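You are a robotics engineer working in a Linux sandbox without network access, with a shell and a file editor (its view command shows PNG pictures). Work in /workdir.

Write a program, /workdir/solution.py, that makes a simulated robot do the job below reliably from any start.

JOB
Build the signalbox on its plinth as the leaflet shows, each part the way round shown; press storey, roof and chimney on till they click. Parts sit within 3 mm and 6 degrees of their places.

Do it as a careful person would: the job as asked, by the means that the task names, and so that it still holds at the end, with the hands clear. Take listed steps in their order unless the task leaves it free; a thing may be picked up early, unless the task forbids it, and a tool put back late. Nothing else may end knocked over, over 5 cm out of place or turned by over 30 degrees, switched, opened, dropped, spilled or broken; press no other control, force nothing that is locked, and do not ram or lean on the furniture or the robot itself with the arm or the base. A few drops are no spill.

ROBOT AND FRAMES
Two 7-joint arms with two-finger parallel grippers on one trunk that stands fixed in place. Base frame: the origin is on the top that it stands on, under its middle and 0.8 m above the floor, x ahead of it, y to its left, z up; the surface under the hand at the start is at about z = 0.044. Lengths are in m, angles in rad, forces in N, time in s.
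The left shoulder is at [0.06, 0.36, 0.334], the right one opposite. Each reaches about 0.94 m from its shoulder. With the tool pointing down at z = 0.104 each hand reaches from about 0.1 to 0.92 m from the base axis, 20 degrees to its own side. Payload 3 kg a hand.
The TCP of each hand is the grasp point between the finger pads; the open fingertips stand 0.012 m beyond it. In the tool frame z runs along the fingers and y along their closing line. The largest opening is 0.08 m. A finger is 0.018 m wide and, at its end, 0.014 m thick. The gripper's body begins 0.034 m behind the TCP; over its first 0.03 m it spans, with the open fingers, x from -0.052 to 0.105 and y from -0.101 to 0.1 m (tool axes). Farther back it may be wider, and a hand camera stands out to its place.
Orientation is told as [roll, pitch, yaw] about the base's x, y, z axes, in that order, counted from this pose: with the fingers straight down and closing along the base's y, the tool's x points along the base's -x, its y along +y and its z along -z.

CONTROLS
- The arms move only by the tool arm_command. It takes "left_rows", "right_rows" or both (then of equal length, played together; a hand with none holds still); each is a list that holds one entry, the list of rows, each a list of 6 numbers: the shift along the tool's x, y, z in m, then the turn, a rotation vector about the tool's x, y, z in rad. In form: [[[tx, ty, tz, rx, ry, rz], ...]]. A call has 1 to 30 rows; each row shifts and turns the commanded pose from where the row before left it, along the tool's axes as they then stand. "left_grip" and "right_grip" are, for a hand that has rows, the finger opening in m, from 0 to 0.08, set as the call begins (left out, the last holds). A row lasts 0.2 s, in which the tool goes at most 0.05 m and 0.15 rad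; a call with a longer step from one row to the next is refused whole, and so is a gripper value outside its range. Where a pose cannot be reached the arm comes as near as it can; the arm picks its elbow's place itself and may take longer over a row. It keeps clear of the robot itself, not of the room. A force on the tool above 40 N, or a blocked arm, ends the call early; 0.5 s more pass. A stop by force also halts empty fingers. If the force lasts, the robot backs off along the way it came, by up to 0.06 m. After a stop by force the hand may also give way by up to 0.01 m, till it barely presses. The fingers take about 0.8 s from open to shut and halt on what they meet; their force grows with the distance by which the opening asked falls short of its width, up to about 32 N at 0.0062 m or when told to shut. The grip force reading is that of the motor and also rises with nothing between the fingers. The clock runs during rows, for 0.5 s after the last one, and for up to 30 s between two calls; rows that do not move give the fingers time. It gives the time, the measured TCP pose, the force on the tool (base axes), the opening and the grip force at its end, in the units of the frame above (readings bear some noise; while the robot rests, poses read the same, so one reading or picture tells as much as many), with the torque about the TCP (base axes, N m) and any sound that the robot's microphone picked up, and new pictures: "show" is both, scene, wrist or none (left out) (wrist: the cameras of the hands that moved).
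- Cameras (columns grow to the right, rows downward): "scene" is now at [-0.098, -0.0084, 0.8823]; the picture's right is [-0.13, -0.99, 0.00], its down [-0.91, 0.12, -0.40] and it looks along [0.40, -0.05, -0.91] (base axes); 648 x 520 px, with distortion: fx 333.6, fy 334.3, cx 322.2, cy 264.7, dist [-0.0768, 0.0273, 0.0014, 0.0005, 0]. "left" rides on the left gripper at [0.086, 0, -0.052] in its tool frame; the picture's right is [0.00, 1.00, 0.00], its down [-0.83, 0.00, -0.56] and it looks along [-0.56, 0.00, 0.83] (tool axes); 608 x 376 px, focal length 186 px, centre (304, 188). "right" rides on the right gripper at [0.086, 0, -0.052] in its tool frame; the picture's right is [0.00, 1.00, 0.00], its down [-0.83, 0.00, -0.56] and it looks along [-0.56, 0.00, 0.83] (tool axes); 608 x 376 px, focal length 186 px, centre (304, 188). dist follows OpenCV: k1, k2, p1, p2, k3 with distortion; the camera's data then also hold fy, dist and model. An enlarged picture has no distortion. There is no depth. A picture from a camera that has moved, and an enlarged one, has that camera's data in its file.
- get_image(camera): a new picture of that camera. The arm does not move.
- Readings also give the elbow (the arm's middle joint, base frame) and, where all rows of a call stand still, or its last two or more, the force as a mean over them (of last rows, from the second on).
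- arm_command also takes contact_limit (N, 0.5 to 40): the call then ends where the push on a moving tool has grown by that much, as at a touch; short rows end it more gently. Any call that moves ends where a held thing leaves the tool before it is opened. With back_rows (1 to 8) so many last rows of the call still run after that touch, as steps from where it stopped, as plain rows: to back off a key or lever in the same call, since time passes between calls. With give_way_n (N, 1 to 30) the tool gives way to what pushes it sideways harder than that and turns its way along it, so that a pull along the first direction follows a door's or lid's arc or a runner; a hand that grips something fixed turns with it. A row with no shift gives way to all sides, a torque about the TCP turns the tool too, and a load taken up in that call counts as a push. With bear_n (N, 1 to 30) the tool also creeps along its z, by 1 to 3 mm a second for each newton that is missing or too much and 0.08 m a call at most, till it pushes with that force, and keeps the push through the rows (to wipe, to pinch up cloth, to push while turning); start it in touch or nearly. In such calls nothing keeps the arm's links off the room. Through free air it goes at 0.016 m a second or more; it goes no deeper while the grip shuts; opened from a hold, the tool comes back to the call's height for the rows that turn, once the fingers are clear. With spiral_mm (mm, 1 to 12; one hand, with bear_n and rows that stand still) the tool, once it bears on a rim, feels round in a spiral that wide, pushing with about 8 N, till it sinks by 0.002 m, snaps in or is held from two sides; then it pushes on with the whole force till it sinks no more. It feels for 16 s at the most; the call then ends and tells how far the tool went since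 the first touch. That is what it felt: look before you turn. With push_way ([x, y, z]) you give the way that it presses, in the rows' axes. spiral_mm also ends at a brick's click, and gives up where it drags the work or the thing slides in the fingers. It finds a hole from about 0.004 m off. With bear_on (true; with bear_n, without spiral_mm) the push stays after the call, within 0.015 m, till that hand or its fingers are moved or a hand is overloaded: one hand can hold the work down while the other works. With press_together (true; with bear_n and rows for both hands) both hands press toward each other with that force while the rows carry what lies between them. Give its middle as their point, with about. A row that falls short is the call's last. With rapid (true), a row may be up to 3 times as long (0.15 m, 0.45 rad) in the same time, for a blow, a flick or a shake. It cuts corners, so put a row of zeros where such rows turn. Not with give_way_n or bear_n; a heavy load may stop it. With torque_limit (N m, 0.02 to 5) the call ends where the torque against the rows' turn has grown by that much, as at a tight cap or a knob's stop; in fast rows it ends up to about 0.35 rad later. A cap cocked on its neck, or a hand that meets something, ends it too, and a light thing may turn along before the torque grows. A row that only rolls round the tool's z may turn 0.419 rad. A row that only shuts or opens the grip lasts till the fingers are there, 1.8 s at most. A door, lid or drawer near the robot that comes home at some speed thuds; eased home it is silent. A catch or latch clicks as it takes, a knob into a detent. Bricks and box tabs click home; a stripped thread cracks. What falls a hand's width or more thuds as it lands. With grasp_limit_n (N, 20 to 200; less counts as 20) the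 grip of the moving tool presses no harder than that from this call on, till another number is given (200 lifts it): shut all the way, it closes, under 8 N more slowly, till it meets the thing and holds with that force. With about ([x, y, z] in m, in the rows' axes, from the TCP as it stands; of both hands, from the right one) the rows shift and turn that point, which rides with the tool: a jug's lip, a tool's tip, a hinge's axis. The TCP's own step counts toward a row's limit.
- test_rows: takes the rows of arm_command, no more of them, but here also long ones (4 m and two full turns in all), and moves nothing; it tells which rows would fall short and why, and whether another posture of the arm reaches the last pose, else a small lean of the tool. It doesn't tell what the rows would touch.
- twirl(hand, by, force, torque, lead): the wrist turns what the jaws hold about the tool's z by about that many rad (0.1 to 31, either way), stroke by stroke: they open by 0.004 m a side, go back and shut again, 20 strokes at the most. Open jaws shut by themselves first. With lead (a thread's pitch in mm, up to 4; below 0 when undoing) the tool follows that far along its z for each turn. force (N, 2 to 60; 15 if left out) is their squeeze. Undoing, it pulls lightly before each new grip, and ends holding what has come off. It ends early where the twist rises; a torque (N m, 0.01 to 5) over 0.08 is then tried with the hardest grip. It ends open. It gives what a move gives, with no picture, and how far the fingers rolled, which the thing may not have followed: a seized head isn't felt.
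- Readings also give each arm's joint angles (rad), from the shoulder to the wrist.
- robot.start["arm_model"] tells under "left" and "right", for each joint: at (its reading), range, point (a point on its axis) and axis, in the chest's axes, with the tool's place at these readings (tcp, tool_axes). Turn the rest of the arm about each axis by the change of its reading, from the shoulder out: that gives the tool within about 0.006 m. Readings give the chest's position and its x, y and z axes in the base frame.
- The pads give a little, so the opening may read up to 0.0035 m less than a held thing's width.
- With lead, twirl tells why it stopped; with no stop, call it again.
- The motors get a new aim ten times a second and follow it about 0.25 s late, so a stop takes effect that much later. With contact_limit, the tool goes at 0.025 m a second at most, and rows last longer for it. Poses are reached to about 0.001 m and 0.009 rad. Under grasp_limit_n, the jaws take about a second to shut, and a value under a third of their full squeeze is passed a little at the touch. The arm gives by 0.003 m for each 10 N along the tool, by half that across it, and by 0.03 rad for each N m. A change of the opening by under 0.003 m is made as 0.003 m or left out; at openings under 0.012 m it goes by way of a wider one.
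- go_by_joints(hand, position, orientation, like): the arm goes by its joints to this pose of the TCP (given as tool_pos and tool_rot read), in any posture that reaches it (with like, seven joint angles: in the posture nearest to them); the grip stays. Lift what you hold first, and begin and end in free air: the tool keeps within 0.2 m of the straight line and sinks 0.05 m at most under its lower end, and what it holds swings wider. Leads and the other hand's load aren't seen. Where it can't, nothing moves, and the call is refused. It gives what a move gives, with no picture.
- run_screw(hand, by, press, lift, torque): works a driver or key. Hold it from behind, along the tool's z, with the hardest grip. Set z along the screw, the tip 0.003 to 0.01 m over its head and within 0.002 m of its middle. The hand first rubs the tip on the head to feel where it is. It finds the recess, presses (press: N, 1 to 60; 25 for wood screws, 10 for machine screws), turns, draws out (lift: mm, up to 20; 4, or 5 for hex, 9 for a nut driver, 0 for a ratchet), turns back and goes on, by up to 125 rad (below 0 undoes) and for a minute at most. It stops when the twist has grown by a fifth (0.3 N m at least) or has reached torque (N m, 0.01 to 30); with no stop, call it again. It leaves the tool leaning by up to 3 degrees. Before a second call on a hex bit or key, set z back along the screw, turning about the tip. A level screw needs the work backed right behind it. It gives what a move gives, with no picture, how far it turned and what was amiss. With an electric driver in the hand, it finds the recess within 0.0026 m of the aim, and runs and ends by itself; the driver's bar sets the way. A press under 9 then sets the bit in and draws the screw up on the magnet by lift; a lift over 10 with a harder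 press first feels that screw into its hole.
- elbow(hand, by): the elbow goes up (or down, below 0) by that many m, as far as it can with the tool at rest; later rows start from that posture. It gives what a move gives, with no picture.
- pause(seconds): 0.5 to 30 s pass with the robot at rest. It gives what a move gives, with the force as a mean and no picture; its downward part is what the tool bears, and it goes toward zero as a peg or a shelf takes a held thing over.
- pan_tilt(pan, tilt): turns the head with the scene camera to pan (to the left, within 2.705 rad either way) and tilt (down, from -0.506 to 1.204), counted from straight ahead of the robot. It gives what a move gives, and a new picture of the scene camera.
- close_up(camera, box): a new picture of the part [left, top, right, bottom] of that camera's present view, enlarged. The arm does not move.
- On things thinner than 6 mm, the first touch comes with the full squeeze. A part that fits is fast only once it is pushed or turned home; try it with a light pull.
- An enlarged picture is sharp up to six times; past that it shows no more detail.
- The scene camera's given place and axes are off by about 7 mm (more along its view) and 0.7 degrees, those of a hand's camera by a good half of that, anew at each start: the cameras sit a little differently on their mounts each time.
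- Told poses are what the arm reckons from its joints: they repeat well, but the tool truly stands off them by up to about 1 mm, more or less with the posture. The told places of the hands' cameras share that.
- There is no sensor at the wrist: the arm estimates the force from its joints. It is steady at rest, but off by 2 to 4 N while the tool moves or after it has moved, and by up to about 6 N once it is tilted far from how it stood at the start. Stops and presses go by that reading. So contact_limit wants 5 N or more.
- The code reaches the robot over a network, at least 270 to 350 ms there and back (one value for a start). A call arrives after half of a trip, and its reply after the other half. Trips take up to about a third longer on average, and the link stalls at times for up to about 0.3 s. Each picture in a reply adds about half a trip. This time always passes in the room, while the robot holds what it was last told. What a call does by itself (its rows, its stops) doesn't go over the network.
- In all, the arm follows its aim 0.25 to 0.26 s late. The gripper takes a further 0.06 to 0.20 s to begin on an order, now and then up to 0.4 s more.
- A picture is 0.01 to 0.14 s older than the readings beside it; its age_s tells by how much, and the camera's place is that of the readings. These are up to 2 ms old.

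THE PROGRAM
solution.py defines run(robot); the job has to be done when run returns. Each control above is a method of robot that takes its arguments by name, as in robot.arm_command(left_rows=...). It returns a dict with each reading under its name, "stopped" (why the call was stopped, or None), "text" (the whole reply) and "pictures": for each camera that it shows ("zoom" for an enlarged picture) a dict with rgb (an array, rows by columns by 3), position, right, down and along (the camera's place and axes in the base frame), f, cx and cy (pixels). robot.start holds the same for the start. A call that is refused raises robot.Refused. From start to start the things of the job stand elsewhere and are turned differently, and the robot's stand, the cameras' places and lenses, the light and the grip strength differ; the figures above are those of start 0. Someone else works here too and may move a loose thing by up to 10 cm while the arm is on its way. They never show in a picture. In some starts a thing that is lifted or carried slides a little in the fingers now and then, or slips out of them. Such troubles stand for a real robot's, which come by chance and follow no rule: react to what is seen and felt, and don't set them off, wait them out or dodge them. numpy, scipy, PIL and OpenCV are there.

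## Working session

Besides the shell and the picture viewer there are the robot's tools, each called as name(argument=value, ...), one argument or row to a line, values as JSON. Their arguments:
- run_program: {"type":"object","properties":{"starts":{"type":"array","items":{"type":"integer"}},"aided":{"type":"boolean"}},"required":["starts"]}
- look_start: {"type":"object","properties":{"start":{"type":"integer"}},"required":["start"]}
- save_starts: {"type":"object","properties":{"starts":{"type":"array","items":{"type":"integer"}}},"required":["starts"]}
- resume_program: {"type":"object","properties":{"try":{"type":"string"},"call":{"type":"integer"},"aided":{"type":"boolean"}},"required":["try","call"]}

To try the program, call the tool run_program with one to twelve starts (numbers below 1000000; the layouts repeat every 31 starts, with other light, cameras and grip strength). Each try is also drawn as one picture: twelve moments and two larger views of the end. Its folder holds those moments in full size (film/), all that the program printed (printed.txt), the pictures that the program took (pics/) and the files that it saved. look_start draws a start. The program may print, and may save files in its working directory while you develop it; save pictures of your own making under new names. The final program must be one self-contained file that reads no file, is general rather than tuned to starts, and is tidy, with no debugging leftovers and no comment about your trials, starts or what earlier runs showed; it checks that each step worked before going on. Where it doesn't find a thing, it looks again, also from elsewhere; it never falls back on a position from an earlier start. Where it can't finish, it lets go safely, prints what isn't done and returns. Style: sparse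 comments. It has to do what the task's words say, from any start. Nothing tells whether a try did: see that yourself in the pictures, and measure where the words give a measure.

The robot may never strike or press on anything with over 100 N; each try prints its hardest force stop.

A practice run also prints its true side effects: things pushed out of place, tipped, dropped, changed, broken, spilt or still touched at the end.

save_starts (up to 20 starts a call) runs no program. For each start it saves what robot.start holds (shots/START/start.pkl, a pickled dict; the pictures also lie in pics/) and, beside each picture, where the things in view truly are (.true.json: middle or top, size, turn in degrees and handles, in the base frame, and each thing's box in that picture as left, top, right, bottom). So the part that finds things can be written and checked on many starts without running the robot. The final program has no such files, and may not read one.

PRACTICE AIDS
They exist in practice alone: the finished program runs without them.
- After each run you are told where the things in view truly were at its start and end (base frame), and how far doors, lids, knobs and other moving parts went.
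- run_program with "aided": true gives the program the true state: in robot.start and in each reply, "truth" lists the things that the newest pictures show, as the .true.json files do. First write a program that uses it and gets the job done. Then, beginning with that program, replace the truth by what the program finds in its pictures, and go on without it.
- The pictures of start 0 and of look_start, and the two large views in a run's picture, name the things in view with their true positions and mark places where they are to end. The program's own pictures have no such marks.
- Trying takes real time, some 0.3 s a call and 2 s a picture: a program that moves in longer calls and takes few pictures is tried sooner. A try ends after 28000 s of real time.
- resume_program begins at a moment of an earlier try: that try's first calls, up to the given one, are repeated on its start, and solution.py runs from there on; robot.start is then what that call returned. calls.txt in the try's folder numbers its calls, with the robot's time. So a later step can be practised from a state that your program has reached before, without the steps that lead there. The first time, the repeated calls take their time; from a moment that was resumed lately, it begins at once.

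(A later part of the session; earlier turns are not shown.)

```bash
cd /workdir; cat src/c_vision.py src/d_motion.py
```

```text
# ---------------------------------------------------------------- pictures

CAMERA = shift(0.0864, 0, -0.052) @ rot_y(-34.23 * DEG) @ rot_z(np.pi / 2)


def blur(image, sigma):
    return cv2.GaussianBlur(image, (0, 0), sigma)


def ramp(value, middle, span):
    return np.clip((value - middle) / span, -1, 1)


def box_depths(eye, rays, boxes):
    """How far along each ray the nearest box begins."""
    nearest = np.full(len(rays), np.inf, np.float32)
    for c, R, h in zip(*split(np.asarray(boxes))):
        start, rate = ((eye - c) @ R).astype(np.float32), (R.T @ rays.T).astype(np.float32) + np.float32(1e-9)
        middle, spread = -start[:, None] / rate, h[:, None].astype(np.float32) / np.abs(rate)
        enter, leave = (middle - spread).max(0), (middle + spread).min(0)
        nearest = np.where((enter < leave) & (enter > 0.012), np.minimum(nearest, enter), nearest)
    return nearest


class View:
    """A picture of a hand's camera. Its screen holds the depth of known things that may hide a part."""

    def __init__(self, picture, arm, hands):
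        self.arm, self.hands, self.rgb = arm, hands, picture['rgb']
        self.told = np.eye(4)
        self.told[:3, :3] = Rotation.from_matrix(np.c_[picture['right'], picture['down'], picture['along']]).as_matrix()
        self.told[:3, 3] = picture['position']
        self.f, self.middle = picture['f'], np.array([picture['cx'], picture['cy']]) - 0.5
        self.size = np.array(self.rgb.shape[1::-1])
        self.drift = np.eye(4)
        self.screen = np.full(self.size[::-1] // 4 + 1, np.inf, np.float32)
        self.levels = {}

    @property
    def camera(self):
        return self.drift @ self.told @ self.arm.mount_error

    def behind(self, boxes):
        view = copy.copy(self)
        v, u = np.indices(self.screen.shape).reshape(2, -1) * 4 + 1.5
        rays = np.c_[(np.c_[u, v] - self.middle) / self.f, np.ones(len(u))] @ self.camera[:3, :3].T
        depth = box_depths(self.camera[:3, 3], rays, np.vstack([self.hands, boxes]))
        view.screen = cv2.erode(np.minimum(depth, 9).reshape(self.screen.shape), np.ones((3, 3))) + 2 * MM
        return view

    def project(self, points):
        p = apply(inv(self.camera), points)
        return p[..., :2] / np.maximum(p[..., 2:], 1e-3) * self.f + self.middle, p[..., 2]

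    def shows(self, points):
        uv, depth = self.project(points)
        u, v = np.clip(uv, 0, self.size - 1).astype(int).T // 4
        return (uv > 3).all(1) & (uv < self.size - 4).all(1) & (depth > 0.02) & (depth < self.screen[v, u])

    def tone(self, level=0):
        """Colour values in which steps of brightness and of hue count alike."""
        if ('tone', level) not in self.levels:
            root = np.sqrt(self.shrunk(level) / 255 + 0.01)
            grey = root.mean(2, keepdims=True)
            self.levels['tone', level] = blur(grey + 2 * (root - grey), 0.8)
        return self.levels['tone', level]

    def shrunk(self, level):
        return cv2.resize(self.rgb.astype(np.float32), None, fx=0.5 ** level, fy=0.5 ** level, interpolation=cv2.INTER_AREA)

    def evidence(self, level):
        """Eight maps of edges by direction, then one map for each colour, all from -127 to 127."""
        if level not in self.levels:
            maps = self._edge_maps(level) + self._colour_maps(level)
            self.levels[level] = (127 * np.array(maps)).astype(np.int8)
        return self.levels[level]

    def _edge_maps(self, level):
        gx, gy = (cv2.Sobel(self.tone(level), cv2.CV_32F, k, 1 - k) / 8 for k in (1, 0))
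        xx, xy, yy = (gx * gx).mean(2), (gx * gy).mean(2), (gy * gy).mean(2)
        across, strength = 0.5 * np.arctan2(2 * xy, xx - yy), np.sqrt(np.hypot(2 * xy, xx - yy))
        dx, dy = ((1e4 * strength * f(across)).astype(np.int16) for f in (np.cos, np.sin))
        weight = (cv2.Canny(dx, dy, 30, 30, L2gradient=True) > 0) * np.clip((strength - 0.003) / 0.012, 0, 1)
        maps = []
        for k in range(8):
            aligned = np.maximum(-np.cos(2 * across - k * np.pi / 4) - 0.55, 0) / 0.45
            near = np.minimum(3.8 * blur((weight * aligned).astype(np.float32), 1.5), 1)
            maps.append(near - blur(near, 6))
        return maps

    def _colour_maps(self, level):
        r, g, b = np.log(blur(self.shrunk(level), 0.7) / self.arm.white + 8).transpose(2, 0, 1)
        red, warm, light = r - g, g - b, (r + g + b) / 3
        off_wood = np.abs(red - 0.45 * warm)
        grain = blur(np.abs(light - blur(light, 2.5)), 2)
        dark = 0.5 * (blur(light, 12) + np.log(np.median(self.rgb) + 8)) - light
        return [ramp(0.25 * warm - red, 0.13, 0.09), ramp(red - 0.45 * warm, 0.13, 0.12),
                np.minimum(ramp(dark, 0.4, 0.3), ramp(-off_wood, -0.22, 0.1)),
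                np.minimum(ramp(-np.hypot(red, warm + 0.05), -0.17, 0.07), ramp(grain, 0.017, 0.012)),
                0.5 * np.minimum(ramp(-np.abs(warm - 0.24), -0.19, 0.06), ramp(-off_wood, -0.13, 0.07)),
                0.5 * np.minimum(ramp(warm, 0.22, 0.12), ramp(-off_wood, -0.18, 0.08))]


def white_of(views):
    """The colour of the commonest near-grey surface."""
    pixels = np.vstack([view.shrunk(2).reshape(-1, 3) for view in views])
    pixels = np.log(pixels[(pixels.min(1) > 50) & (pixels.max(1) < 245)])
    tint = pixels - pixels.mean(1, keepdims=True)
    tint = tint[np.abs(tint).max(1) < 0.2]
    coolness = tint[:, 2] - tint[:, 0]
    return np.exp(np.median(tint[coolness > np.percentile(coolness, 60)], axis=0)).astype(np.float32)


# ---------------------------------------------------------------- matching shapes to pictures

def likeness(shape, poses, views, tolerance, count):
    """How well each pose of the shape agrees with the pictures' edges and colours, from about 0 to 1."""
    edges, spots = shape.points[:min(count, 400)], shape.spots[:count // 2]
    n = len(edges)
    samples = np.c_[np.vstack([edges, spots]), np.ones(n + len(spots))].T.astype(np.float32)
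    runs = shape.runs[:n].T.astype(np.float32)
    total, seen = np.zeros((2, len(poses), 2))
    centres = poses[:, :3, :3] @ shape.centre + poses[:, :3, 3]
    for view in views:
        uv, depth = view.project(centres)
        slack = (shape.radius * view.f / np.maximum(depth, 0.05))[:, None]
        near = np.flatnonzero((depth > 0.03) & (uv > -slack / 2).all(1) & (uv < view.size + slack / 2).all(1))
        if not len(near):
            continue
        level = int(np.clip(np.round(np.log2(tolerance * view.f / np.median(depth[near]) / 2.2)), 0, 3))
        maps, scale = view.evidence(level), 0.5 ** level
        for batch in np.array_split(near, 1 + len(near) * count // 60000):
            M = (inv(view.camera) @ poses[batch])[:, :3].astype(np.float32)
            outlook = ((-(M[:, None, :, 3] @ M[:, :, :3])[:, 0] - shape.centre) @ OUTLOOKS.T).argmax(1)
            x, y, z = (M.transpose(1, 0, 2).reshape(-1, 4) @ samples).reshape(3, len(batch), -1)
            dx, dy, dz = (M[:, :, :3].transpose(1, 0, 2).reshape(-1, 3) @ runs).reshape(3, len(batch), -1)
            x, y = x / z, y / z
            u, v = (np.clip(w * np.float32(view.f) + np.float32(m + 0.5), 0, s - 1)
                    for w, m, s in zip((x, y), view.middle, view.size))
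            shown = np.hstack([shape.edge_shows[outlook, :n], shape.spot_shows[outlook, :len(spots)]])
            shown &= (u > 0) & (v > 0) & (u < view.size[0] - 1) & (v < view.size[1] - 1)
            shown &= z < view.screen[v.astype(np.int32) >> 2, u.astype(np.int32) >> 2]
            kind = np.empty(u.shape, np.int32)
            kind[:, :n] = (np.arctan2(dy - y[:, :n] * dz, dx - x[:, :n] * dz) * np.float32(8 / np.pi) + 8.5).astype(np.int32) & 7
            kind[:, n:] = 8 + shape.spot_colours[:len(spots)]
            value = maps[kind, (v * scale).astype(np.int32), (u * scale).astype(np.int32)] * shown
            total[batch] += np.c_[value[:, :n].sum(1), value[:, n:].sum(1)]
            seen[batch] += np.c_[shown[:, :n].sum(1), shown[:, n:].sum(1)]
    return total / 127 / (seen + (0.12 * n, 0.12 * len(spots) + 0.1)) @ (1.0, 0.4)


def jostle(shape, poses, spread, copies, random):
    """Copies of the poses, shifted and turned about the shape's middle at random; the first stays as it is."""
    steps = random.normal(size=(len(poses), copies, 6)) * spread * random.uniform(0.3, 1.3, (len(poses), copies, 1))
    steps *= random.random(steps.shape) < 0.6
    steps[:, 0] = 0
    out = np.repeat(poses[:, None], copies, axis=1)
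    centres = out[..., :3, :3] @ shape.centre + out[..., :3, 3]
    out[..., :3, :3] = Rotation.from_rotvec(steps[..., 3:].reshape(-1, 3)).as_matrix().reshape(-1, copies, 3, 3) @ out[..., :3, :3]
    out[..., :3, 3] = centres + steps[..., :3] - out[..., :3, :3] @ shape.centre
    return out


def distinct(shape, poses, scores, count, apart):
    """The best poses, leaving out any that lies close to a better one."""
    order = np.argsort(-scores)[:60 * count]
    marks = poses[order, :3] @ np.c_[shape.centre + 0.6 * shape.radius * np.eye(3), np.ones(3)].T
    kept = []
    while len(order) and len(kept) < count:
        kept.append(order[0])
        far = np.linalg.norm(marks - marks[0], axis=1).max(1) > apart
        order, marks = order[far], marks[far]
    return poses[kept]


def climb(shape, poses, views, tolerances, random, count=120, copies=40):
    """Improve each pose by random steps at ever finer tolerance; the best come first."""
    for tolerance in tolerances:
        spread = tolerance * np.repeat([0.8, 1.5 / shape.radius], 3)
        trials = jostle(shape, poses, spread, copies, random)
        scores = likeness(shape, trials.reshape(-1, 4, 4), views, tolerance, count).reshape(len(poses), copies)
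        poses, scores = trials[np.arange(len(poses)), scores.argmax(1)], scores.max(1)
    order = np.argsort(-scores)
    return poses[order], scores[order]


def edge_offsets(view, points, runs, span):
    """Edges of the picture across each model edge: their offsets in pixels, their weights, and the way across."""
    uv = view.project(points)[0]
    along = unit(view.project(points + 1e-4 * runs)[0] - uv)
    across = np.c_[-along[:, 1], along[:, 0]]
    steps = np.arange(-span - 2, span + 3.0)
    grid = (uv[:, None, None] + steps[:, None, None] * across[:, None, None]
            + np.linspace(-3, 3, 5)[:, None] * along[:, None, None]).reshape(len(uv), -1, 2).astype(np.float32)
    profile = cv2.remap(view.tone(), grid[..., 0], grid[..., 1], cv2.INTER_LINEAR, borderMode=cv2.BORDER_REPLICATE)
    profile = profile.reshape(len(uv), len(steps), 5, 3).mean(2)
    slope = np.linalg.norm(profile[:, 2:] - profile[:, :-2], axis=2)
    a, b, c = slope[:, :-2], slope[:, 1:-1], slope[:, 2:]
    offsets = steps[2:-2] + np.clip(0.5 * (a - c) / np.minimum(a - 2 * b + c, -1e-9), -0.5, 0.5)
    weights = ((b >= a) & (b > c)) * np.clip((b - 0.012) / 0.04, 0, 1) * b / (slope.max(1, keepdims=True) + 1e-6)
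    return offsets, weights, across


Fit = collections.namedtuple('Fit', 'pose firmness share seen')


def fit(shape, T, views, spans=(1.5, 1.0, 0.6, 0.5), prior=None):
    """Pull the shape's edges onto the pictures' edges. The prior is a pose and its firmness (inverse covariance)."""
    home, hold = prior or (T, np.diag([1e3] * 3 + [3.0] * 3))
    firmness, share, seen = hold, 0.0, 0
    for span in spans:
        rows = []
        for view in views:
            eye = view.camera[:3, 3]
            points = apply(T, shape.points)
            shown = view.shows(points) & shape.edges_seen(apply(inv(T), eye))
            if shown.sum() < 4:
                continue
            points = points[shown]
            local = apply(inv(view.camera), points)
            pixels = max(2.0, span * MM * view.f / np.median(local[:, 2]))
            offsets, weights, across = edge_offsets(view, points, shape.runs[shown] @ T[:3, :3].T, int(1.5 * pixels))
            pull = np.c_[across, -(across * local[:, :2]).sum(1) / local[:, 2]] * view.f / local[:, 2:] @ view.camera[:3, :3].T
            rows.append((np.c_[pull, np.cross(points - T[:3, 3], pull)], offsets, weights, pixels / 2.5))
        if not rows:
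            break
        step, strayed = np.zeros(6), np.r_[T[:3, 3] - home[:3, 3], turn_of(T @ inv(home))]
        for width in (1.5, 1.2, 1, 1):
            firmness, push, matched = hold.copy(), -hold @ strayed, []
            for J, offsets, weights, sigma in rows:
                belief = weights * np.exp(-0.5 * ((offsets - (J @ step)[:, None]) / (width * sigma)) ** 2)
                matched.append(belief.sum(1) / (belief.sum(1) + 0.25))
                aim = (belief * offsets).sum(1) / (belief.sum(1) + 1e-9)
                weighted = J.T * matched[-1] / (2 * sigma) ** 2
                firmness, push = firmness + weighted @ J, push + weighted @ aim
            step = np.linalg.solve(firmness, push)
        T, matched = nudge(T, step), np.concatenate(matched)
        share, seen = (matched > 0.45).mean(), len(matched)
    return Fit(T, firmness, share, seen)


def resting(shape, turn):
    """The shape turned so, with its middle over the origin and its lowest point on it."""
    middle = apply(turn, shape.centre)
    return shift(-middle[0], -middle[1], -apply(turn, shape.corners)[:, 2].min()) @ turn


def sweep(shape, colour, rests, turns, places, views, random, count=6):
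    """The likeliest poses of a shape that rests at one of the places, with their scores."""
    middles = places + (0, 0, 0.02)
    total, seen = np.zeros((2, len(places)))
    for view in views:
        uv, depth = view.project(middles)
        shown = view.shows(middles)
        if shown.any():
            sigma = 0.2 * shape.radius * view.f / np.median(depth[shown])
            heat = blur(np.maximum(view.evidence(1)[8 + colour], 0).astype(np.float32), sigma)
            u, v = (uv[shown] / 2).astype(int).T
            total[shown] += np.sqrt(heat[v, u])
            seen[shown] += 1
    places = places[np.argsort(-total / (seen + 0.5))[:1200]]
    yaws = np.arange(0, 2 * np.pi / turns, 0.009 / shape.radius)
    stances = np.array([rot_z(yaw) @ resting(shape, rest) for rest in rests for yaw in yaws])
    poses = np.repeat(stances[None], len(places), axis=0)
    poses[..., :3, 3] += places[:, None]
    poses = poses.reshape(-1, 4, 4)
    coarse = min(0.005, 0.12 * shape.radius)
    poses = poses[np.argsort(-likeness(shape, poses, views, coarse, 40))[:4000]]
    poses = distinct(shape, poses, likeness(shape, poses, views, coarse, 160), 40, 0.3 * shape.radius)
    poses, scores = climb(shape, poses, views, [coarse] * 5, random, 100, 30)
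    poses = distinct(shape, poses, scores, 2 * count, 0.3 * shape.radius)
    poses, scores = climb(shape, poses, views, [coarse] * 3 + [coarse / 2] * 6, random, 200)
    return poses[:count], scores[:count]


def calibrate(arm, shape, T, views, random):
    """Learn how a camera sits on its mount from its pictures of one standing shape; gives that shape's fit."""
    wobble = np.diag(np.repeat([0.3 * MM, 0.1 * DEG], 3) ** 2)
    slack = np.diag(np.r_[np.ones(6), np.repeat([6 * MM, 0.6 * DEG], 3) ** -2.0])
    for tolerances in ([0.008] * 5 + [0.004] * 5 + [0.002] * 5, [0.003] * 3 + [0.0015] * 4, [0.001]):
        rows = []
        for view in views:
            found = fit(shape, climb(shape, np.array([T] * 4), [view], tolerances, random, 200)[0][0], [view])
            R, lever = view.camera[:3, :3], apply(inv(view.camera), T[:3, 3])
            J = np.c_[np.eye(6), -np.block([[R, R @ np.cross(lever, np.eye(3))], [np.zeros((3, 3)), R]])]
            error = np.r_[found.pose[:3, 3] - T[:3, 3], turn_of(found.pose @ inv(T))]
            rows.append((J, error, inv(inv(found.firmness) + wobble) * found.share ** 2))
        now = np.r_[np.zeros(6), arm.mount_error[:3, 3], turn_of(arm.mount_error)]
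        trust = np.ones(len(rows))
        for _ in range(8):
            step = np.linalg.solve(slack + sum(t * J.T @ W @ J for t, (J, _, W) in zip(trust, rows)),
                                   sum(t * J.T @ W @ e for t, (J, e, W) in zip(trust, rows)) - slack @ now)
            trust = np.array([1 / (1 + (e - J @ step) @ W @ (e - J @ step) / 10) for J, e, W in rows])
        T, arm.mount_error = nudge(T, step[:6]), arm.mount_error @ pose(step[6:9], step[9:])
    return fit(shape, T, views)


# ---------------------------------------------------------------- motion

class Trouble(Exception):
    pass


class Arm:
    def __init__(self, rig, name):
        self.rig, self.name = rig, name
        start = rig.robot.start
        self.kin = Kinematics(start['arm_model'][name], np.array(start['chest position']))
        self.read(start)
        self.aim = self.tool.copy()
        self.opening = self.width
        self.load = np.zeros((0, 15))
        self.mount_error = np.eye(4)
        self.other = None

    def read(self, reply):
        if self.name + '_tool_pos' in reply:
            turn = Rotation.from_euler('xyz', reply[self.name + '_tool_rot']).as_rotvec()
            self.tool = pose(reply[self.name + '_tool_pos'], turn) @ DOWN
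            self.q = np.array(reply[self.name + '_joint angles'])
            self.width = reply[self.name + '_width']
            self.force = np.array(reply[self.name + '_contact_force'])

    def link_margin(self, q, scene):
        """Room that the links have beyond a safety distance, for each posture."""
        kin, rival = self.kin, self.other.kin
        balls, size = kin.balls(q), kin.ball_size
        links = slice(4, kin.arm_balls)
        free = point_distance(balls[:, links], scene).min(2) - size[links] - 0.008
        theirs = np.linalg.norm(balls[:, 2:, None] - rival.balls(self.other.q), axis=3) - rival.ball_size
        own = np.linalg.norm(balls[:, 11:, None] - balls[:, None, :4], axis=3) - size[:4]
        shy = size + np.where(np.arange(len(size)) < kin.arm_balls, 0.058, 0.025)
        return np.min([free.min(1), (theirs.min(2) - shy[2:]).min(1), (own.min(2) - size[11:]).min(1) - 0.018], axis=0)

    def surroundings(self, scene):
        return np.vstack([scene, ROBOT_BOXES, carried(self.other.tool, self.other.load)])

    def outline(self):
        return np.vstack([hand_boxes(self.width), self.load])

    def margin(self, q, scene):
        q, scene = np.atleast_2d(q), self.surroundings(scene)
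        return np.minimum(separation(carried(self.kin.forward(q), self.outline()), scene), self.link_margin(q, scene))

    def reach(self, goals, scene):
        """The best posture for each tool pose, and how good it is (below 0: there is none)."""
        which, q = self.kin.postures(np.asarray(goals))
        best, merit = np.zeros((len(goals), 7)), np.full(len(goals), -1.0)
        if len(q):
            value = np.minimum(self.link_margin(q, self.surroundings(scene)) / 0.03, (self.kin.slack(q) - 0.08) / 0.25)
            value = np.minimum(value, 1) / (1 + 0.1 * q[:, 2] ** 2 + 0.03 * q[:, 4] ** 2 + 0.01 * np.abs(q - self.q).sum(1))
            order = np.argsort(value)
            best[which[order]], merit[which[order]] = q[order], value[order]
        return best, merit

    def route(self, goal, scene):
        """Joint waypoints to goal: straight if that is free, else from two random trees."""
        need = min(0.015, self.margin([self.q, goal], scene).min() - 0.002)

        def free(a, b):
            steps = np.linspace(a, b, 2 + int(np.abs(b - a).max() / 0.03))
            return all(self.margin(steps[k::4], scene).min() > need for k in range(min(4, len(steps))))

        if free(self.q, goal):
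            return [self.q, goal]
        trees = [[[self.q]], [[goal]]]
        low = np.maximum(np.minimum(self.q, goal) - 0.7, self.kin.low + 0.1)
        high = np.minimum(np.maximum(self.q, goal) + 0.7, self.kin.high - 0.1)
        for k in range(900):
            mine, theirs = trees[k % 2], trees[1 - k % 2]
            aim = self.rig.random.uniform(low, high)
            if k < 6:
                raised = shift(z=0.06 * (1 + k // 2)) @ self.kin.forward(mine[0][0])
                aim = self.kin.follow(raised, mine[0])[0][0]
            branch = min(mine, key=lambda path: np.linalg.norm(path[-1] - aim))
            new = branch[-1] + (aim - branch[-1]) * min(1, 0.6 / (np.linalg.norm(aim - branch[-1]) + 1e-9))
            if not free(branch[-1], new):
                continue
            mine.append(branch + [new])
            meet = min(theirs, key=lambda path: np.linalg.norm(path[-1] - new))
            if free(new, meet[-1]):
                path = (mine[-1] + meet[::-1])[::-1 if k % 2 else 1]
                short = [0]
                while short[-1] < len(path) - 1:
                    i = short[-1]
                    short.append(next(j for j in range(len(path) - 1, i, -1) if j == i + 1 or free(path[i], path[j])))
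                return [path[i] for i in short]
        raise Trouble('no free way for the %s arm' % self.name)

    def travel(self, goal, scene):
        path = self.route(goal, scene)
        for a, b in zip(path, path[1:]):
            self._swing(a, b)

    def _swing(self, a, b, depth=0):
        tools = self.kin.forward(np.linspace(a, b, 11))
        track = tools[:, :3, 3]
        bulge = np.linalg.norm(track - np.linspace(track[0], track[-1], 11), axis=1).max()
        sag = min(track[0, 2], track[-1, 2]) - track[:, 2].min()
        if bulge < 0.12 and sag < 0.03:
            angles = Rotation.from_matrix((tools[-1] @ DOWN)[:3, :3]).as_euler('xyz')
            try:
                reply = self.rig.call('go_by_joints', hand=self.name, position=track[-1].tolist(),
                                      orientation=angles.tolist(), like=b.tolist())
            except self.rig.robot.Refused:
                if depth >= 3:
                    raise Trouble('the %s arm refused its way' % self.name)
            else:
                self.aim = self.tool.copy() if reply['stopped'] else tools[-1]
                if reply['stopped']:
                    raise Trouble(reply['stopped'])
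                return
        self._swing(a, (a + b) / 2, depth + 1)
        self._swing((a + b) / 2, b, depth + 1)

    def rows(self, goals, step):
        rows, at = [], self.aim
        for goal in goals:
            distance, angle = gap(at, goal)
            n = max(1, int(np.ceil(max(distance / step, angle / min(0.12, 8 * step)) - 1e-6)))
            track = [blend(at, goal, k / n) for k in range(n + 1)]
            rows += [np.r_[D[:3, 3], turn_of(D)].tolist() for D in (inv(a) @ b for a, b in zip(track, track[1:]))]
            at = goal
        return rows

    def move(self, *goals, step=0.02, grip=None, **options):
        """Move in straight lines through the tool poses; tells why it stopped, if it did."""
        rows = self.rows(goals, step)
        if grip is not None:
            self.opening = options[self.name + '_grip'] = float(np.clip(grip, 0, 0.08))
        for k in range(0, len(rows), 30):
            reply = self.rig.call('arm_command', **{self.name + '_rows': [rows[k:k + 30]]}, **options)
            if reply['stopped']:
                self.aim = self.tool.copy()
                return reply['stopped']
        distance, angle = gap(goals[-1], self.tool)
        self.aim = goals[-1].copy() if distance < 0.006 and angle < 0.06 else self.tool.copy()
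        return None

    def grip(self, opening, **options):
        return self.move(self.aim, grip=opening, **options)


class Rig:
    def __init__(self, robot):
        self.robot = robot
        self.random = np.random.default_rng(0)
        self.left, self.right = Arm(self, 'left'), Arm(self, 'right')
        self.left.other, self.right.other = self.right, self.left
        self.arms = [self.left, self.right]
        self.heard = []

    def call(self, control, **arguments):
        reply = getattr(self.robot, control)(**arguments)
        for arm in self.arms:
            arm.read(reply)
        return reply
```

```bash
cd /workdir; cat src/e_parts.py devhead.py body.py dev.py off.py
```

```text
# ---------------------------------------------------------------- the kit (mm; x toward the stairs, y to the back)

def plinth_pieces():
    post = [block((49, 58), (23, 32), (0, 60), CREAM), block((46, 49), (28.4, 32), (0, 59.4), CREAM),
            block((46, 49.6), (20, 23.6), (0, 59.4), CREAM), block((54.4, 58), (20, 23), (0, 59.4), CREAM)]
    return ([block((-73, 97), (-48, 48), (-10, 0), CREAM)] + mirrored(post)
            + rim((59.6, 87.7), (-41, 31.2), (0, 4.5), 2.75, CREAM))


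def panel(xs, zs, layer, colour):
    return block(xs, (-2 - 0.02 * layer, 2 + 0.02 * layer), zs, colour)


def wall_pieces(half):
    return [block((-half, half), (-2, 2), (0, 59.9), BRICK), block((-half, half), (-2, 2), (59.9, 60), CREAM)]


def window_pieces():
    window = [panel((12.4, 31.6), (18.5, 43.5), 1, CREAM), panel((10.7, 33.3), (43.5, 47), 1, CREAM)]
    window += [panel(xs, zs, 2, BLACK) for xs in ((14.2, 21.2), (22.8, 29.8)) for zs in ((20, 31), (32.7, 43.3))]
    return wall_pieces(48.5) + mirrored(window, sy=(1,))


def door_pieces():
    return wall_pieces(22.5) + [panel((-10.8, 10.8), (1, 49.7), 1, CREAM), panel((-12.3, 12.3), (49.7, 53), 1, CREAM),
                                panel((-9.3, 9.3), (1, 49.7), 2, GREEN)]


def floor_pieces():
    angles = np.arange(17) * np.pi / 8
    ring = [(np.array([(-37 + r * np.cos(a), 11 + r * np.sin(a), z) for r in (6.9, 9.3) for a in pair for z in (10, 15)]), STEEL)
            for pair in zip(angles, angles[1:])]
    return ([block((-58, 58), (-32, 32), (5, 10), GREEN), block((-53, 53), (-26, 26), (9, 10.02), WOOD)] + ring
            + mirrored([block((46, 52.7), (19, 25.7), (10, 15), GREEN)]) + rim((-25, 37), (-18, 0), (10, 18), 2.5, BLACK))


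def heater_pieces():
    return ([rod(0, 0, 6.4, (0, 22), BLACK), rod(0, 0, (6.4, 5), (22, 24.5), BLACK), rod(0, 0, 2, (24.5, 43.5), BLACK)]
            + [rod(0, 0, 6.55, (z - 0.5, z + 0.5), STEEL) for z in (6.5, 14.5, 21.5)])


def lever_pieces():
    pieces = [block((-28, 28), (-6, 6), (0, 18), BLACK)]
    for x, colour in ((4.5, PLAIN), (13.5, BRICK), (22.5, PLAIN)):
        pieces += mirrored([block((x - 1.7, x + 1.7), (-5.1, 5.1), (17, 18.3), STEEL), rod(x, 0, 1.1, (32.3, 38.3), STEEL),
                            block((x - 1, x + 1), (-1.3, 1.3), (18.3, 32.3), colour)], sy=(1,))
    return pieces


def storey_pieces():
    def band(zs, colour):
        return rim((-56, 56), (-29, 29), zs, 3, colour)

    pieces = band((0, 21), CREAM) + band((21, 24), GREEN) + band((51, 56), GREEN)
    pieces += mirrored([block((51, 56), (26, 29), (24, 51), CREAM), block((53, 56), (24, 26), (24, 51), CREAM)])
    pieces += mirrored([block((x - 1, x + 1), (26, 29), (24, 51), CREAM) for x in (-36, -18, 0, 18, 36)], sx=(1,))
    pieces += mirrored([block((53, 56), (-1, 1), (24, 51), CREAM)], sy=(1,))
    return pieces + [block((55.5, 56.2), (2, 23), (0, 37.5), GREEN)]


def roof_pieces():
    def gable(half, lift, colour):
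        profile = ((-35.6, 5), (35.6, 5), (35.6, 5.4 + lift), (-35.6, 5.4 + lift), (0, 22.4 + lift))
        return np.array([(x, y, z) for x in (-half, half) for y, z in profile]), colour

    return [gable(62.9, 1, SLATE), gable(63, 0, PLAIN)] + rim((-39, -21), (-9, 9), (18, 34), 4.3, STEEL)


def chimney_pieces():
    tip = np.array([(x * r, y * r, z) for x in (1, -1) for y in (1, -1) for r, z in ((2.9, 0), (4, 1.3), (4, 9))])
    return ([(tip, BRICK), block((-7, 7), (-7, 7), (9, 26.8), BRICK), block((-8, 8), (-8, 8), (26.8, 29.4), CREAM),
             rod(0, 0, (3.9, 3.1), (29.4, 38.7), BRICK), rod(0, 0, 3.7, (38.7, 39.7), BRICK)])


def stairs_pieces():
    pieces = [block((-11, 11), (-33, 33), (0, 6.5), GREEN)]
    for k in range(8):
        y, z = -27.7 + 5.19 * k, 13.6 + 7.2 * k
        back = 33 if k == 7 else y + 5.19
        pieces += [block((-11, 11), (y, back), (6.5, z - 0.8), GREEN), block((-11, 11), (y - 0.6, back), (z - 0.8, z), WOOD)]
    return pieces
import pickle
CAMERA=np.array([[0,-0.82678,-0.56254,0.0864],[1,0,0,0],[0,-0.56254,0.82678,-0.052],[0,0,0,1.]])
def room(K):
    return np.array([solid((-900,900),(-700,900),(-100,-24),K),solid((-251,549),(-222,98),(-24,-10),K),
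        solid((126,546),(-86,108),(-10,-5),K),solid((126,546),(0,5),(0,302),K@shift(0,-0.086,-0.007)@rot_x(-30*DEG)),
        solid((200,480),(0,108),(-10,140),K),solid((60,900),(110,600),(-24,150),K),solid((380,650),(130,330),(-24,300),K),
        solid((-400,100),(110,250),(-24,20),K),
        solid((-900,900),(286,400),(-24,1200),K@rot_z(53.3*DEG)),solid((-76,100),(-52,52),(-10,62),K)])
class Dev(Rig):
    def __init__(s,robot):
        super().__init__(robot);s.log=[];s.truth={}
        s.take(robot.start)
    def take(s,r):
        for t in r.get('truth') or []:
            if 'size' in t: s.truth[t['name']]=t
    def call(s,c,**a):
        r=super().call(c,**a);s.take(r)
        if r['stopped']: print('STOP',c,r['stopped'])
        return r
    def P(s,n): t=s.truth[n];return shift(*t['centre'])@rot_z(t['yaw']*DEG)
    def scene(s,skip=()):
        B=[]
        for n,t in s.truth.items():
            if n in skip or t['centre'][0]>0.53 or any(k in n for k in('leaflet','board','plinth')): continue
            h=np.array(t['size'])*500
            if t['tilt']>5: h[:2]=max(h) if t['tilt']>60 else h[:2];h[2]=(t['foot_top_z'][1]-t['foot_top_z'][0])*500
            B.append(solid((-h[0],h[0]),(-h[1],h[1]),(-h[2],h[2]),s.P(n)))
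        return np.vstack([room(s.K),B])
    def shot(s,arm,P,rad,tag):
        q=apply(inv(arm.tool@CAMERA),P);u=q[:2]/q[2]*186.2+(304,188);r=max(rad/q[2]*186.2,32)
        box=np.clip([u[0]-r*1.617,u[1]-r,u[0]+r*1.617,u[1]+r],0,[608,376,608,376])
        p=s.call('close_up',camera=arm.name,box=[int(round(b)) for b in box])['pictures']['zoom']
        s.log.append(dict(tag=tag,cam=arm.name,pic=p,TL=s.left.tool,TR=s.right.tool,wl=s.left.width,wr=s.right.width,truth=dict(s.truth)))
    def views(s,arm,P,rad,tag,n,dist=0.2,pitches=(0.5,0.1,-0.25),skip=(),sc=None,want=None):
        G=[];D=[]
        for yaw in np.arange(16)*np.pi/8:
            for pitch in pitches:
                T=rot_z(yaw)@rot_y(pitch)@DOWN;C=T@CAMERA;T[:3,3]=P-C[:3,2]*dist-C[:3,3];G.append(T);D.append(C[:3,2])
        if sc is None: sc=s.scene(skip)
        G=np.array(G);q,m=arm.reach(G,sc);ok=(m>0.3)&(separation(carried(G,arm.outline()),arm.surroundings(sc))>0.015);q=q[ok];D=np.array(D)[ok]
        print(tag,arm.name,ok.sum(),'views')
        if not ok.any(): return
        pick=[int(np.argmin(D[:,2]))] if want is None else [int(np.argmax(D@w)) for w in want]
        while len(pick)<min(n,len(q)): pick.append(int(np.argmin((D@D[pick].T).max(1))))
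        while pick:
            k=min(pick,key=lambda k:np.abs(q[k]-arm.q).sum());pick.remove(k)
            try: arm.travel(q[k],sc)
            except Trouble as e: print('trouble',e);continue
            s.shot(arm,P,rad,tag)
    def park(s,arm,sc=None):
        y=0.36 if arm is s.left else -0.36
        T=shift(0.22,y*1.0,0.62)@rot_z(-np.sign(y)*0.3)@DOWN
        if sc is None: sc=s.scene()
        arm.travel(np.array([0,-1.05,0,2.05,0,2.1,0]),sc)
    def save(s): pickle.dump(s.log,open('log.pkl','wb'))
ENVELOPE=np.array([solid((-100,1200),(-900,900),(-100,120)),solid((360,1200),(-900,900),(0,290)),solid((550,700),(-900,900),(0,1200),rot_z(53.3*DEG))])
def run(robot):
    d=Dev(robot);L,R=d.left,d.right
    C=lambda n:np.array(d.truth[n]['centre'])
    try:
        d.park(R,ENVELOPE)
        for A,P,n in ((L,(0.3,0.24,0.02),3),(L,(0.3,0.0,0.02),2),(R,(0.3,0.03,0.02),1),(R,(0.24,-0.3,0.02),3)):
            if A is R and n==1: d.park(L,ENVELOPE)
            d.views(A,np.array(P),0.22,'survey',n,0.45,(0.0,-0.3,-0.6),sc=ENVELOPE)
        d.K=shift(*C('stone plinth')[:2],0.024)@shift(0,0.012,0)@rot_z(-np.pi/2)
        d.views(R,apply(d.K,(0.012,0,0.02)),0.09,'plinth',4,0.25)
        for A in (R,L):
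            if A is L:
                d.park(R);d.views(L,apply(d.K,(0.012,0,0.02)),0.09,'plinth',4,0.25)
                d.views(L,(C('window wall')+C('short blind wall'))/2,0.1,'walls',2,0.24)
            for n,r in (('glazed storey',0.075),('plank floor',0.075),('slate roof',0.075),('lever frame',0.05),('green staircase',0.06),('black model heater',0.04),('brick chimney',0.04)):
                if n in d.truth and (C(n)[1]>-0.05)==(A is R): d.views(A,C(n),r,n,2,0.22,(0.3,0,-0.3))
    finally:
        d.save()
import pickle,sys,os
exec(open('/workdir/src/a_geom.py').read())
np.set_printoptions(precision=3,suppress=True,linewidth=160)
def load(run): return pickle.load(open(f'/workdir/runs/{run}/log.pkl','rb'))
class V:
    def __init__(s,l):
        p=l['pic'];s.l=l;s.hand=l['cam'];s.rgb=p['rgb'];s.f=p['f'];s.c=np.array([p['cx'],p['cy']])-HALF
        C=np.eye(4);C[:3,:3]=Rotation.from_matrix(np.c_[p['right'],p['down'],p['along']]).as_matrix();C[:3,3]=p['position'];s.told=C
        s.img=cv2.GaussianBlur(np.sqrt(s.rgb.astype(np.float32)/255+0.01),(0,0),0.8);s.fix=np.eye(4)
    @property
    def T(s): return s.told@s.fix
    def proj(s,P):
        q=apply(inv(s.T),P);return q[:,:2]/q[:,2:]*s.f+s.c
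    def ray(s,uv): return s.T[:3,:3]@np.r_[(np.array(uv)-s.c)/s.f,1]
HALF=0.5
def visible(sh,T,v): return sh.edges_seen(apply(inv(T),v.T[:3,3]))
def draw(v,items,scale=2,crop=True,gain=1.4,margin=25):
    im=cv2.resize(np.clip(255*(v.rgb[...,::-1]/255.)**(1/gain),0,255).astype(np.uint8),None,fx=scale,fy=scale,interpolation=cv2.INTER_CUBIC)
    allp=[]
    for sh,T in items:
        ok=visible(sh,T,v);uv=(v.proj(apply(T,sh.points[ok]))+0.5)*scale-0.5;allp.append(uv)
        for u in uv:
            if abs(u).max()<1e4: cv2.circle(im,(int(u[0]*16),int(u[1]*16)),14,(255,255,0),-1,cv2.LINE_AA,4)
    if crop:
        a=np.vstack(allp);lo=np.clip(a.min(0)-margin,0,None).astype(int);hi=(a.max(0)+margin).astype(int)
        im=im[lo[1]:hi[1],lo[0]:hi[0]]
    return im
def tile(ims,out,W=1800):
    rows=[[]];w=0
    for i in ims:
        if i.size==0: continue
        if w+i.shape[1]>W and rows[-1]: rows.append([]);w=0
        rows[-1].append(i);w+=i.shape[1]
    Wm=max(sum(i.shape[1] for i in r) for r in rows)
    M=np.zeros((sum(max(i.shape[0] for i in r) for r in rows),Wm,3),np.uint8);y=0
    for r in rows:
        x=0
        for i in r: M[y:y+i.shape[0],x:x+i.shape[1]]=i;x+=i.shape[1]
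        y+=max(i.shape[0] for i in r)
    cv2.imwrite(out,M)
def match(v,P,D,R):
    u=v.proj(P);t=unit(v.proj(P+D*1e-4)-u);n=np.c_[-t[:,1],t[:,0]]
    s=np.arange(-R-2,R+2.01,1.0)
    g=u[:,None,None]+s[None,:,None,None]*n[:,None,None]+np.array([-3,-1.5,0,1.5,3])[None,None,:,None]*t[:,None,None]
    g=g.reshape(len(P),-1,2).astype(np.float32)
    pr=cv2.remap(v.img,g[...,0],g[...,1],cv2.INTER_LINEAR,borderMode=cv2.BORDER_REPLICATE).reshape(len(P),len(s),5,3).mean(2)
    e=np.linalg.norm(pr[:,2:]-pr[:,:-2],axis=2);s=s[1:-1]
    pk=(e[:,1:-1]>=e[:,:-2])&(e[:,1:-1]>e[:,2:])
    sc=np.where(pk,np.minimum(e[:,1:-1],0.12)*np.exp(-0.5*(s[1:-1]/(0.55*R))**2),0)
    k=sc.argmax(1)+1;i=np.arange(len(P))
    a,b,c=e[i,k-1],e[i,k],e[i,k+1]
    off=s[k]+np.clip(0.5*(a-c)/np.minimum(a-2*b+c,-1e-9),-.5,.5)
    w=np.clip((b-0.012)/0.04,0,1)*(sc.max(1)>0)*(u>3).all(1)*(u<np.array(v.rgb.shape[1::-1])-4).all(1)
    return u+off[:,None]*n,n,w
def bundle(make,par,free,T,views,Rs,calib=(),jitter=0,verbose=True,prior=1.0):
    """make(par)->pieces. Fits pose, free params, camera fixes, optional per-view jitter."""
    par=dict(par);hands=list(calib)
    for R in Rs:
        pcs=make(par);sh=Shape(pcs,2.0)
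        # derivative of edge points wrt params through the corners of their pieces
        dP=[]
        if free:
            V0=[p[0] for p in pcs]
            own=np.zeros(len(sh.points),int);ia=own.copy();ib=own.copy();fr=np.zeros(len(own));best=np.full(len(own),1e9)
            Pm=sh.points/MM
            for k,vv in enumerate(V0):
                near=np.where(((Pm>=vv.min(0)-1e-4)&(Pm<=vv.max(0)+1e-4)).all(1))[0]
                for i,j in itertools.combinations(range(len(vv)),2):
                    r=vv[j]-vv[i];L2=r@r
                    if L2<1e-12 or not len(near): continue
                    c=near[np.abs(sh.runs[near]@r)>np.sqrt(L2)*(1-1e-6)]
                    if not len(c): continue
                    f=(Pm[c]-vv[i])@r/L2;d=np.linalg.norm(Pm[c]-vv[i]-f[:,None]*r,axis=1)+10*((f<0)|(f>1))
                    m=d<best[c]-1e-7;c2=c[m];best[c2]=d[m];own[c2]=k;ia[c2]=i;ib[c2]=j;fr[c2]=f[m]
            off=np.cumsum([0]+[len(x) for x in V0]);A0=np.vstack(V0)
            for name in free:
                dV=(np.vstack([p[0] for p in make({**par,name:par[name]+0.01})])-A0)/0.01
                dP.append((dV[off[own]+ia]*(1-fr[:,None])+dV[off[own]+ib]*fr[:,None])*MM)
        nv=len(views);NP=6+len(free)+6*len(hands)+(3*nv if jitter else 0)
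        Js,rs,ws=[],[],[]
        for vi,v in enumerate(views):
            ok=visible(sh,T,v);P=apply(T,sh.points[ok]);D=sh.runs[ok]@T[:3,:3].T
            Rv=max(2,int(round(R*MM*v.f/np.linalg.norm(T[:3,3]-v.T[:3,3]))))
            q,n,w=match(v,P,D,Rv)
            C=v.T;pc=apply(inv(C),P);u=v.proj(P)
            gc=np.c_[n*v.f/pc[:,2:],-(n*pc[:,:2]).sum(1)*v.f/pc[:,2]**2];g=gc@C[:3,:3].T
            J=np.zeros((len(P),NP));J[:,:3]=g;J[:,3:6]=np.cross(P-T[:3,3],g)
            for k,d in enumerate(dP): J[:,6+k]=(g*(d[ok]@T[:3,:3].T)).sum(1)
            if v.hand in hands:
                o=6+len(free)+6*hands.index(v.hand);J[:,o:o+3]=-gc;J[:,o+3:o+6]=-np.cross(pc,gc)
            if jitter: o=NP-3*nv+3*vi;J[:,o:o+3]=-g
            Js.append(J);rs.append(((q-u)*n).sum(1));ws.append(np.c_[w,np.full(len(w),max(0.6,Rv/3))])
        J=np.vstack(Js);r=np.concatenate(rs);w,sg=np.vstack(ws).T
        pri=np.r_[[1e2]*3,[1]*3,[prior]*len(free),([1/0.005**2]*3+[1/0.01**2]*3)*len(hands),[1/(jitter or 1)**2]*(3*nv if jitter else 0)]
        x0=np.zeros(NP)
        for hi,hh in enumerate(hands):
            fx=[v.fix for v in views if v.hand==hh][0];o=6+len(free)+6*hi;x0[o:o+6]=np.r_[fx[:3,3],turn_of(fx)]
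        if jitter: x0[-3*nv:]=np.concatenate([getattr(v,'jit',np.zeros(3)) for v in views])
        x=np.zeros(NP)
        for it in range(5):
            W=w/(1+((r-J@x)/sg)**2)**2/sg**2
            x=np.linalg.solve((J.T*W)@J+np.diag(pri),J.T@(W*r)-pri*x0)
        T=nudge(T,x[:6])
        for k,name in enumerate(free): par[name]+=x[6+k]
        for vi,v in enumerate(views):
            if v.hand in hands: o=6+len(free)+6*hands.index(v.hand);v.fix=v.fix@pose(x[o:o+3],x[o+3:o+6])
            if jitter: o=NP-3*nv+3*vi;v.told[:3,3]+=x[o:o+3];v.jit=x0[o:o+3]+x[o:o+3]
    if verbose:
        res=r-J@x;print('inl',(w*(abs(res)<1)).sum()/len(w),'med',np.median(abs(res[w>0.5])),'T',T[:3,3]*1e3,Rotation.from_matrix(T[:3,:3]).as_euler('xyz',True))
        print({k:round(float(par[k]),2) for k in free})
    return T,par
FIX1={'left':pose(np.array([2.33,.45,-7.8])*MM,np.array([.40,.32,-.41])*DEG),'right':pose(np.array([-1.81,3.2,0])*MM,np.array([.107,.308,.054])*DEG)}
def V1(l):
    v=V(l);v.fix=FIX1.get(v.hand,np.eye(4));return v
def onplane(v,uv,n,d):
    r=v.ray(uv);o=v.T[:3,3];n=np.array(n,float);return o+r*(d-n@o)/(n@r)
def tri(obs):
    A=np.zeros((3,3));b=np.zeros(3)
    for v,uv in obs:
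        r=unit(v.ray(uv));M=np.eye(3)-np.outer(r,r);A+=M;b+=M@v.T[:3,3]
    return np.linalg.solve(A,b)
def ortho(v,T,z,xr,yr,res=0.2,step=10,gain=1.3):
    X,Y=np.meshgrid(np.arange(*xr,res),np.arange(yr[1],yr[0],-res))
    uv=v.proj(apply(T,np.c_[X.ravel(),Y.ravel(),np.full(X.size,z)]*MM)).reshape(*X.shape,2).astype(np.float32)
    im=cv2.remap(np.clip(255*(v.rgb[...,::-1]/255.)**(1/gain),0,255).astype(np.uint8),uv[...,0],uv[...,1],cv2.INTER_CUBIC)
    for x in range(int(np.ceil(xr[0]/step))*step,xr[1],step):
        c=int((x-xr[0])/res);cv2.line(im,(c,0),(c,8),(0,255,255));cv2.putText(im,str(x),(c-8,20),0,0.35,(0,255,255));im[::6,c]=(0,255,255)
    for y in range(int(np.ceil(yr[0]/step))*step,yr[1],step):
        c=min(int((yr[1]-y)/res),len(im)-1);cv2.line(im,(0,c),(8,c),(0,255,255));cv2.putText(im,str(y),(10,c+4),0,0.35,(0,255,255));im[c,::6]=(0,255,255)
    return im
exec(open('/workdir/src/b_arm.py').read())
def truth(S):
    import json,glob
    out={}
    for f in sorted(glob.glob(f'/workdir/shots/{S}/pics/*.true.json')):
        d=json.load(open(f))
        for t in (d['things'] if isinstance(d,dict) else d):
            if 'size' in t: out[t['name']]=t
    return out
exec(open('/workdir/src/c_vision.py').read());exec(open('/workdir/src/e_parts.py').read())
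from dev import *
import time,types
def mkviews(L):
    arms={n:types.SimpleNamespace(name=n,mount_error=np.eye(4),white=np.ones(3,np.float32)) for n in('left','right')}
    vs=[]
    for l in L:
        v=View(l['pic'],arms[l['cam']],np.vstack([carried(l['TL'],hand_boxes(l['wl'])),carried(l['TR'],hand_boxes(l['wr']))]));v.tag=l['tag'];vs.append(v)
    for a in arms.values(): a.white=white_of([v for v in vs if v.arm is a and v.tag=='survey'])
    return arms,vs
def show(v,items,scale=1.5,crop=True,gain=1.3):
    o=types.SimpleNamespace(rgb=v.rgb,T=v.camera,proj=lambda P:v.project(P)[0])
    return draw(o,items,scale,crop,gain)
rng=np.random.default_rng(0)
RUNS=['011_start32','011_start44','011_start46','011_start57']
SH={n:Shape(globals()[n+'_pieces'](),2.5) for n in 'plinth window door floor heater lever storey roof chimney stairs'.split()}
SH['long']=Shape(wall_pieces(48.5),2.5);SH['short']=Shape(wall_pieces(22.5),2.5)
NAMES=dict(window='window wall',door='door wall',long='long blind wall',short='short blind wall',floor='plank floor',heater='black model heater',lever='lever frame',storey='glazed storey',roof='slate roof',chimney='brick chimney',stairs='green staircase')
def grid(xs,ys,z,step=0.007):
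    x,y=np.meshgrid(np.arange(*xs,step),np.arange(*ys,step));return np.c_[x.ravel(),y.ravel(),np.full(x.size,z)]
def desc(T): return '%s %s'%(np.round(T[:3,3]*1e3,1),np.round(Rotation.from_matrix(T[:3,:3]).as_euler('xyz',True),2))
```

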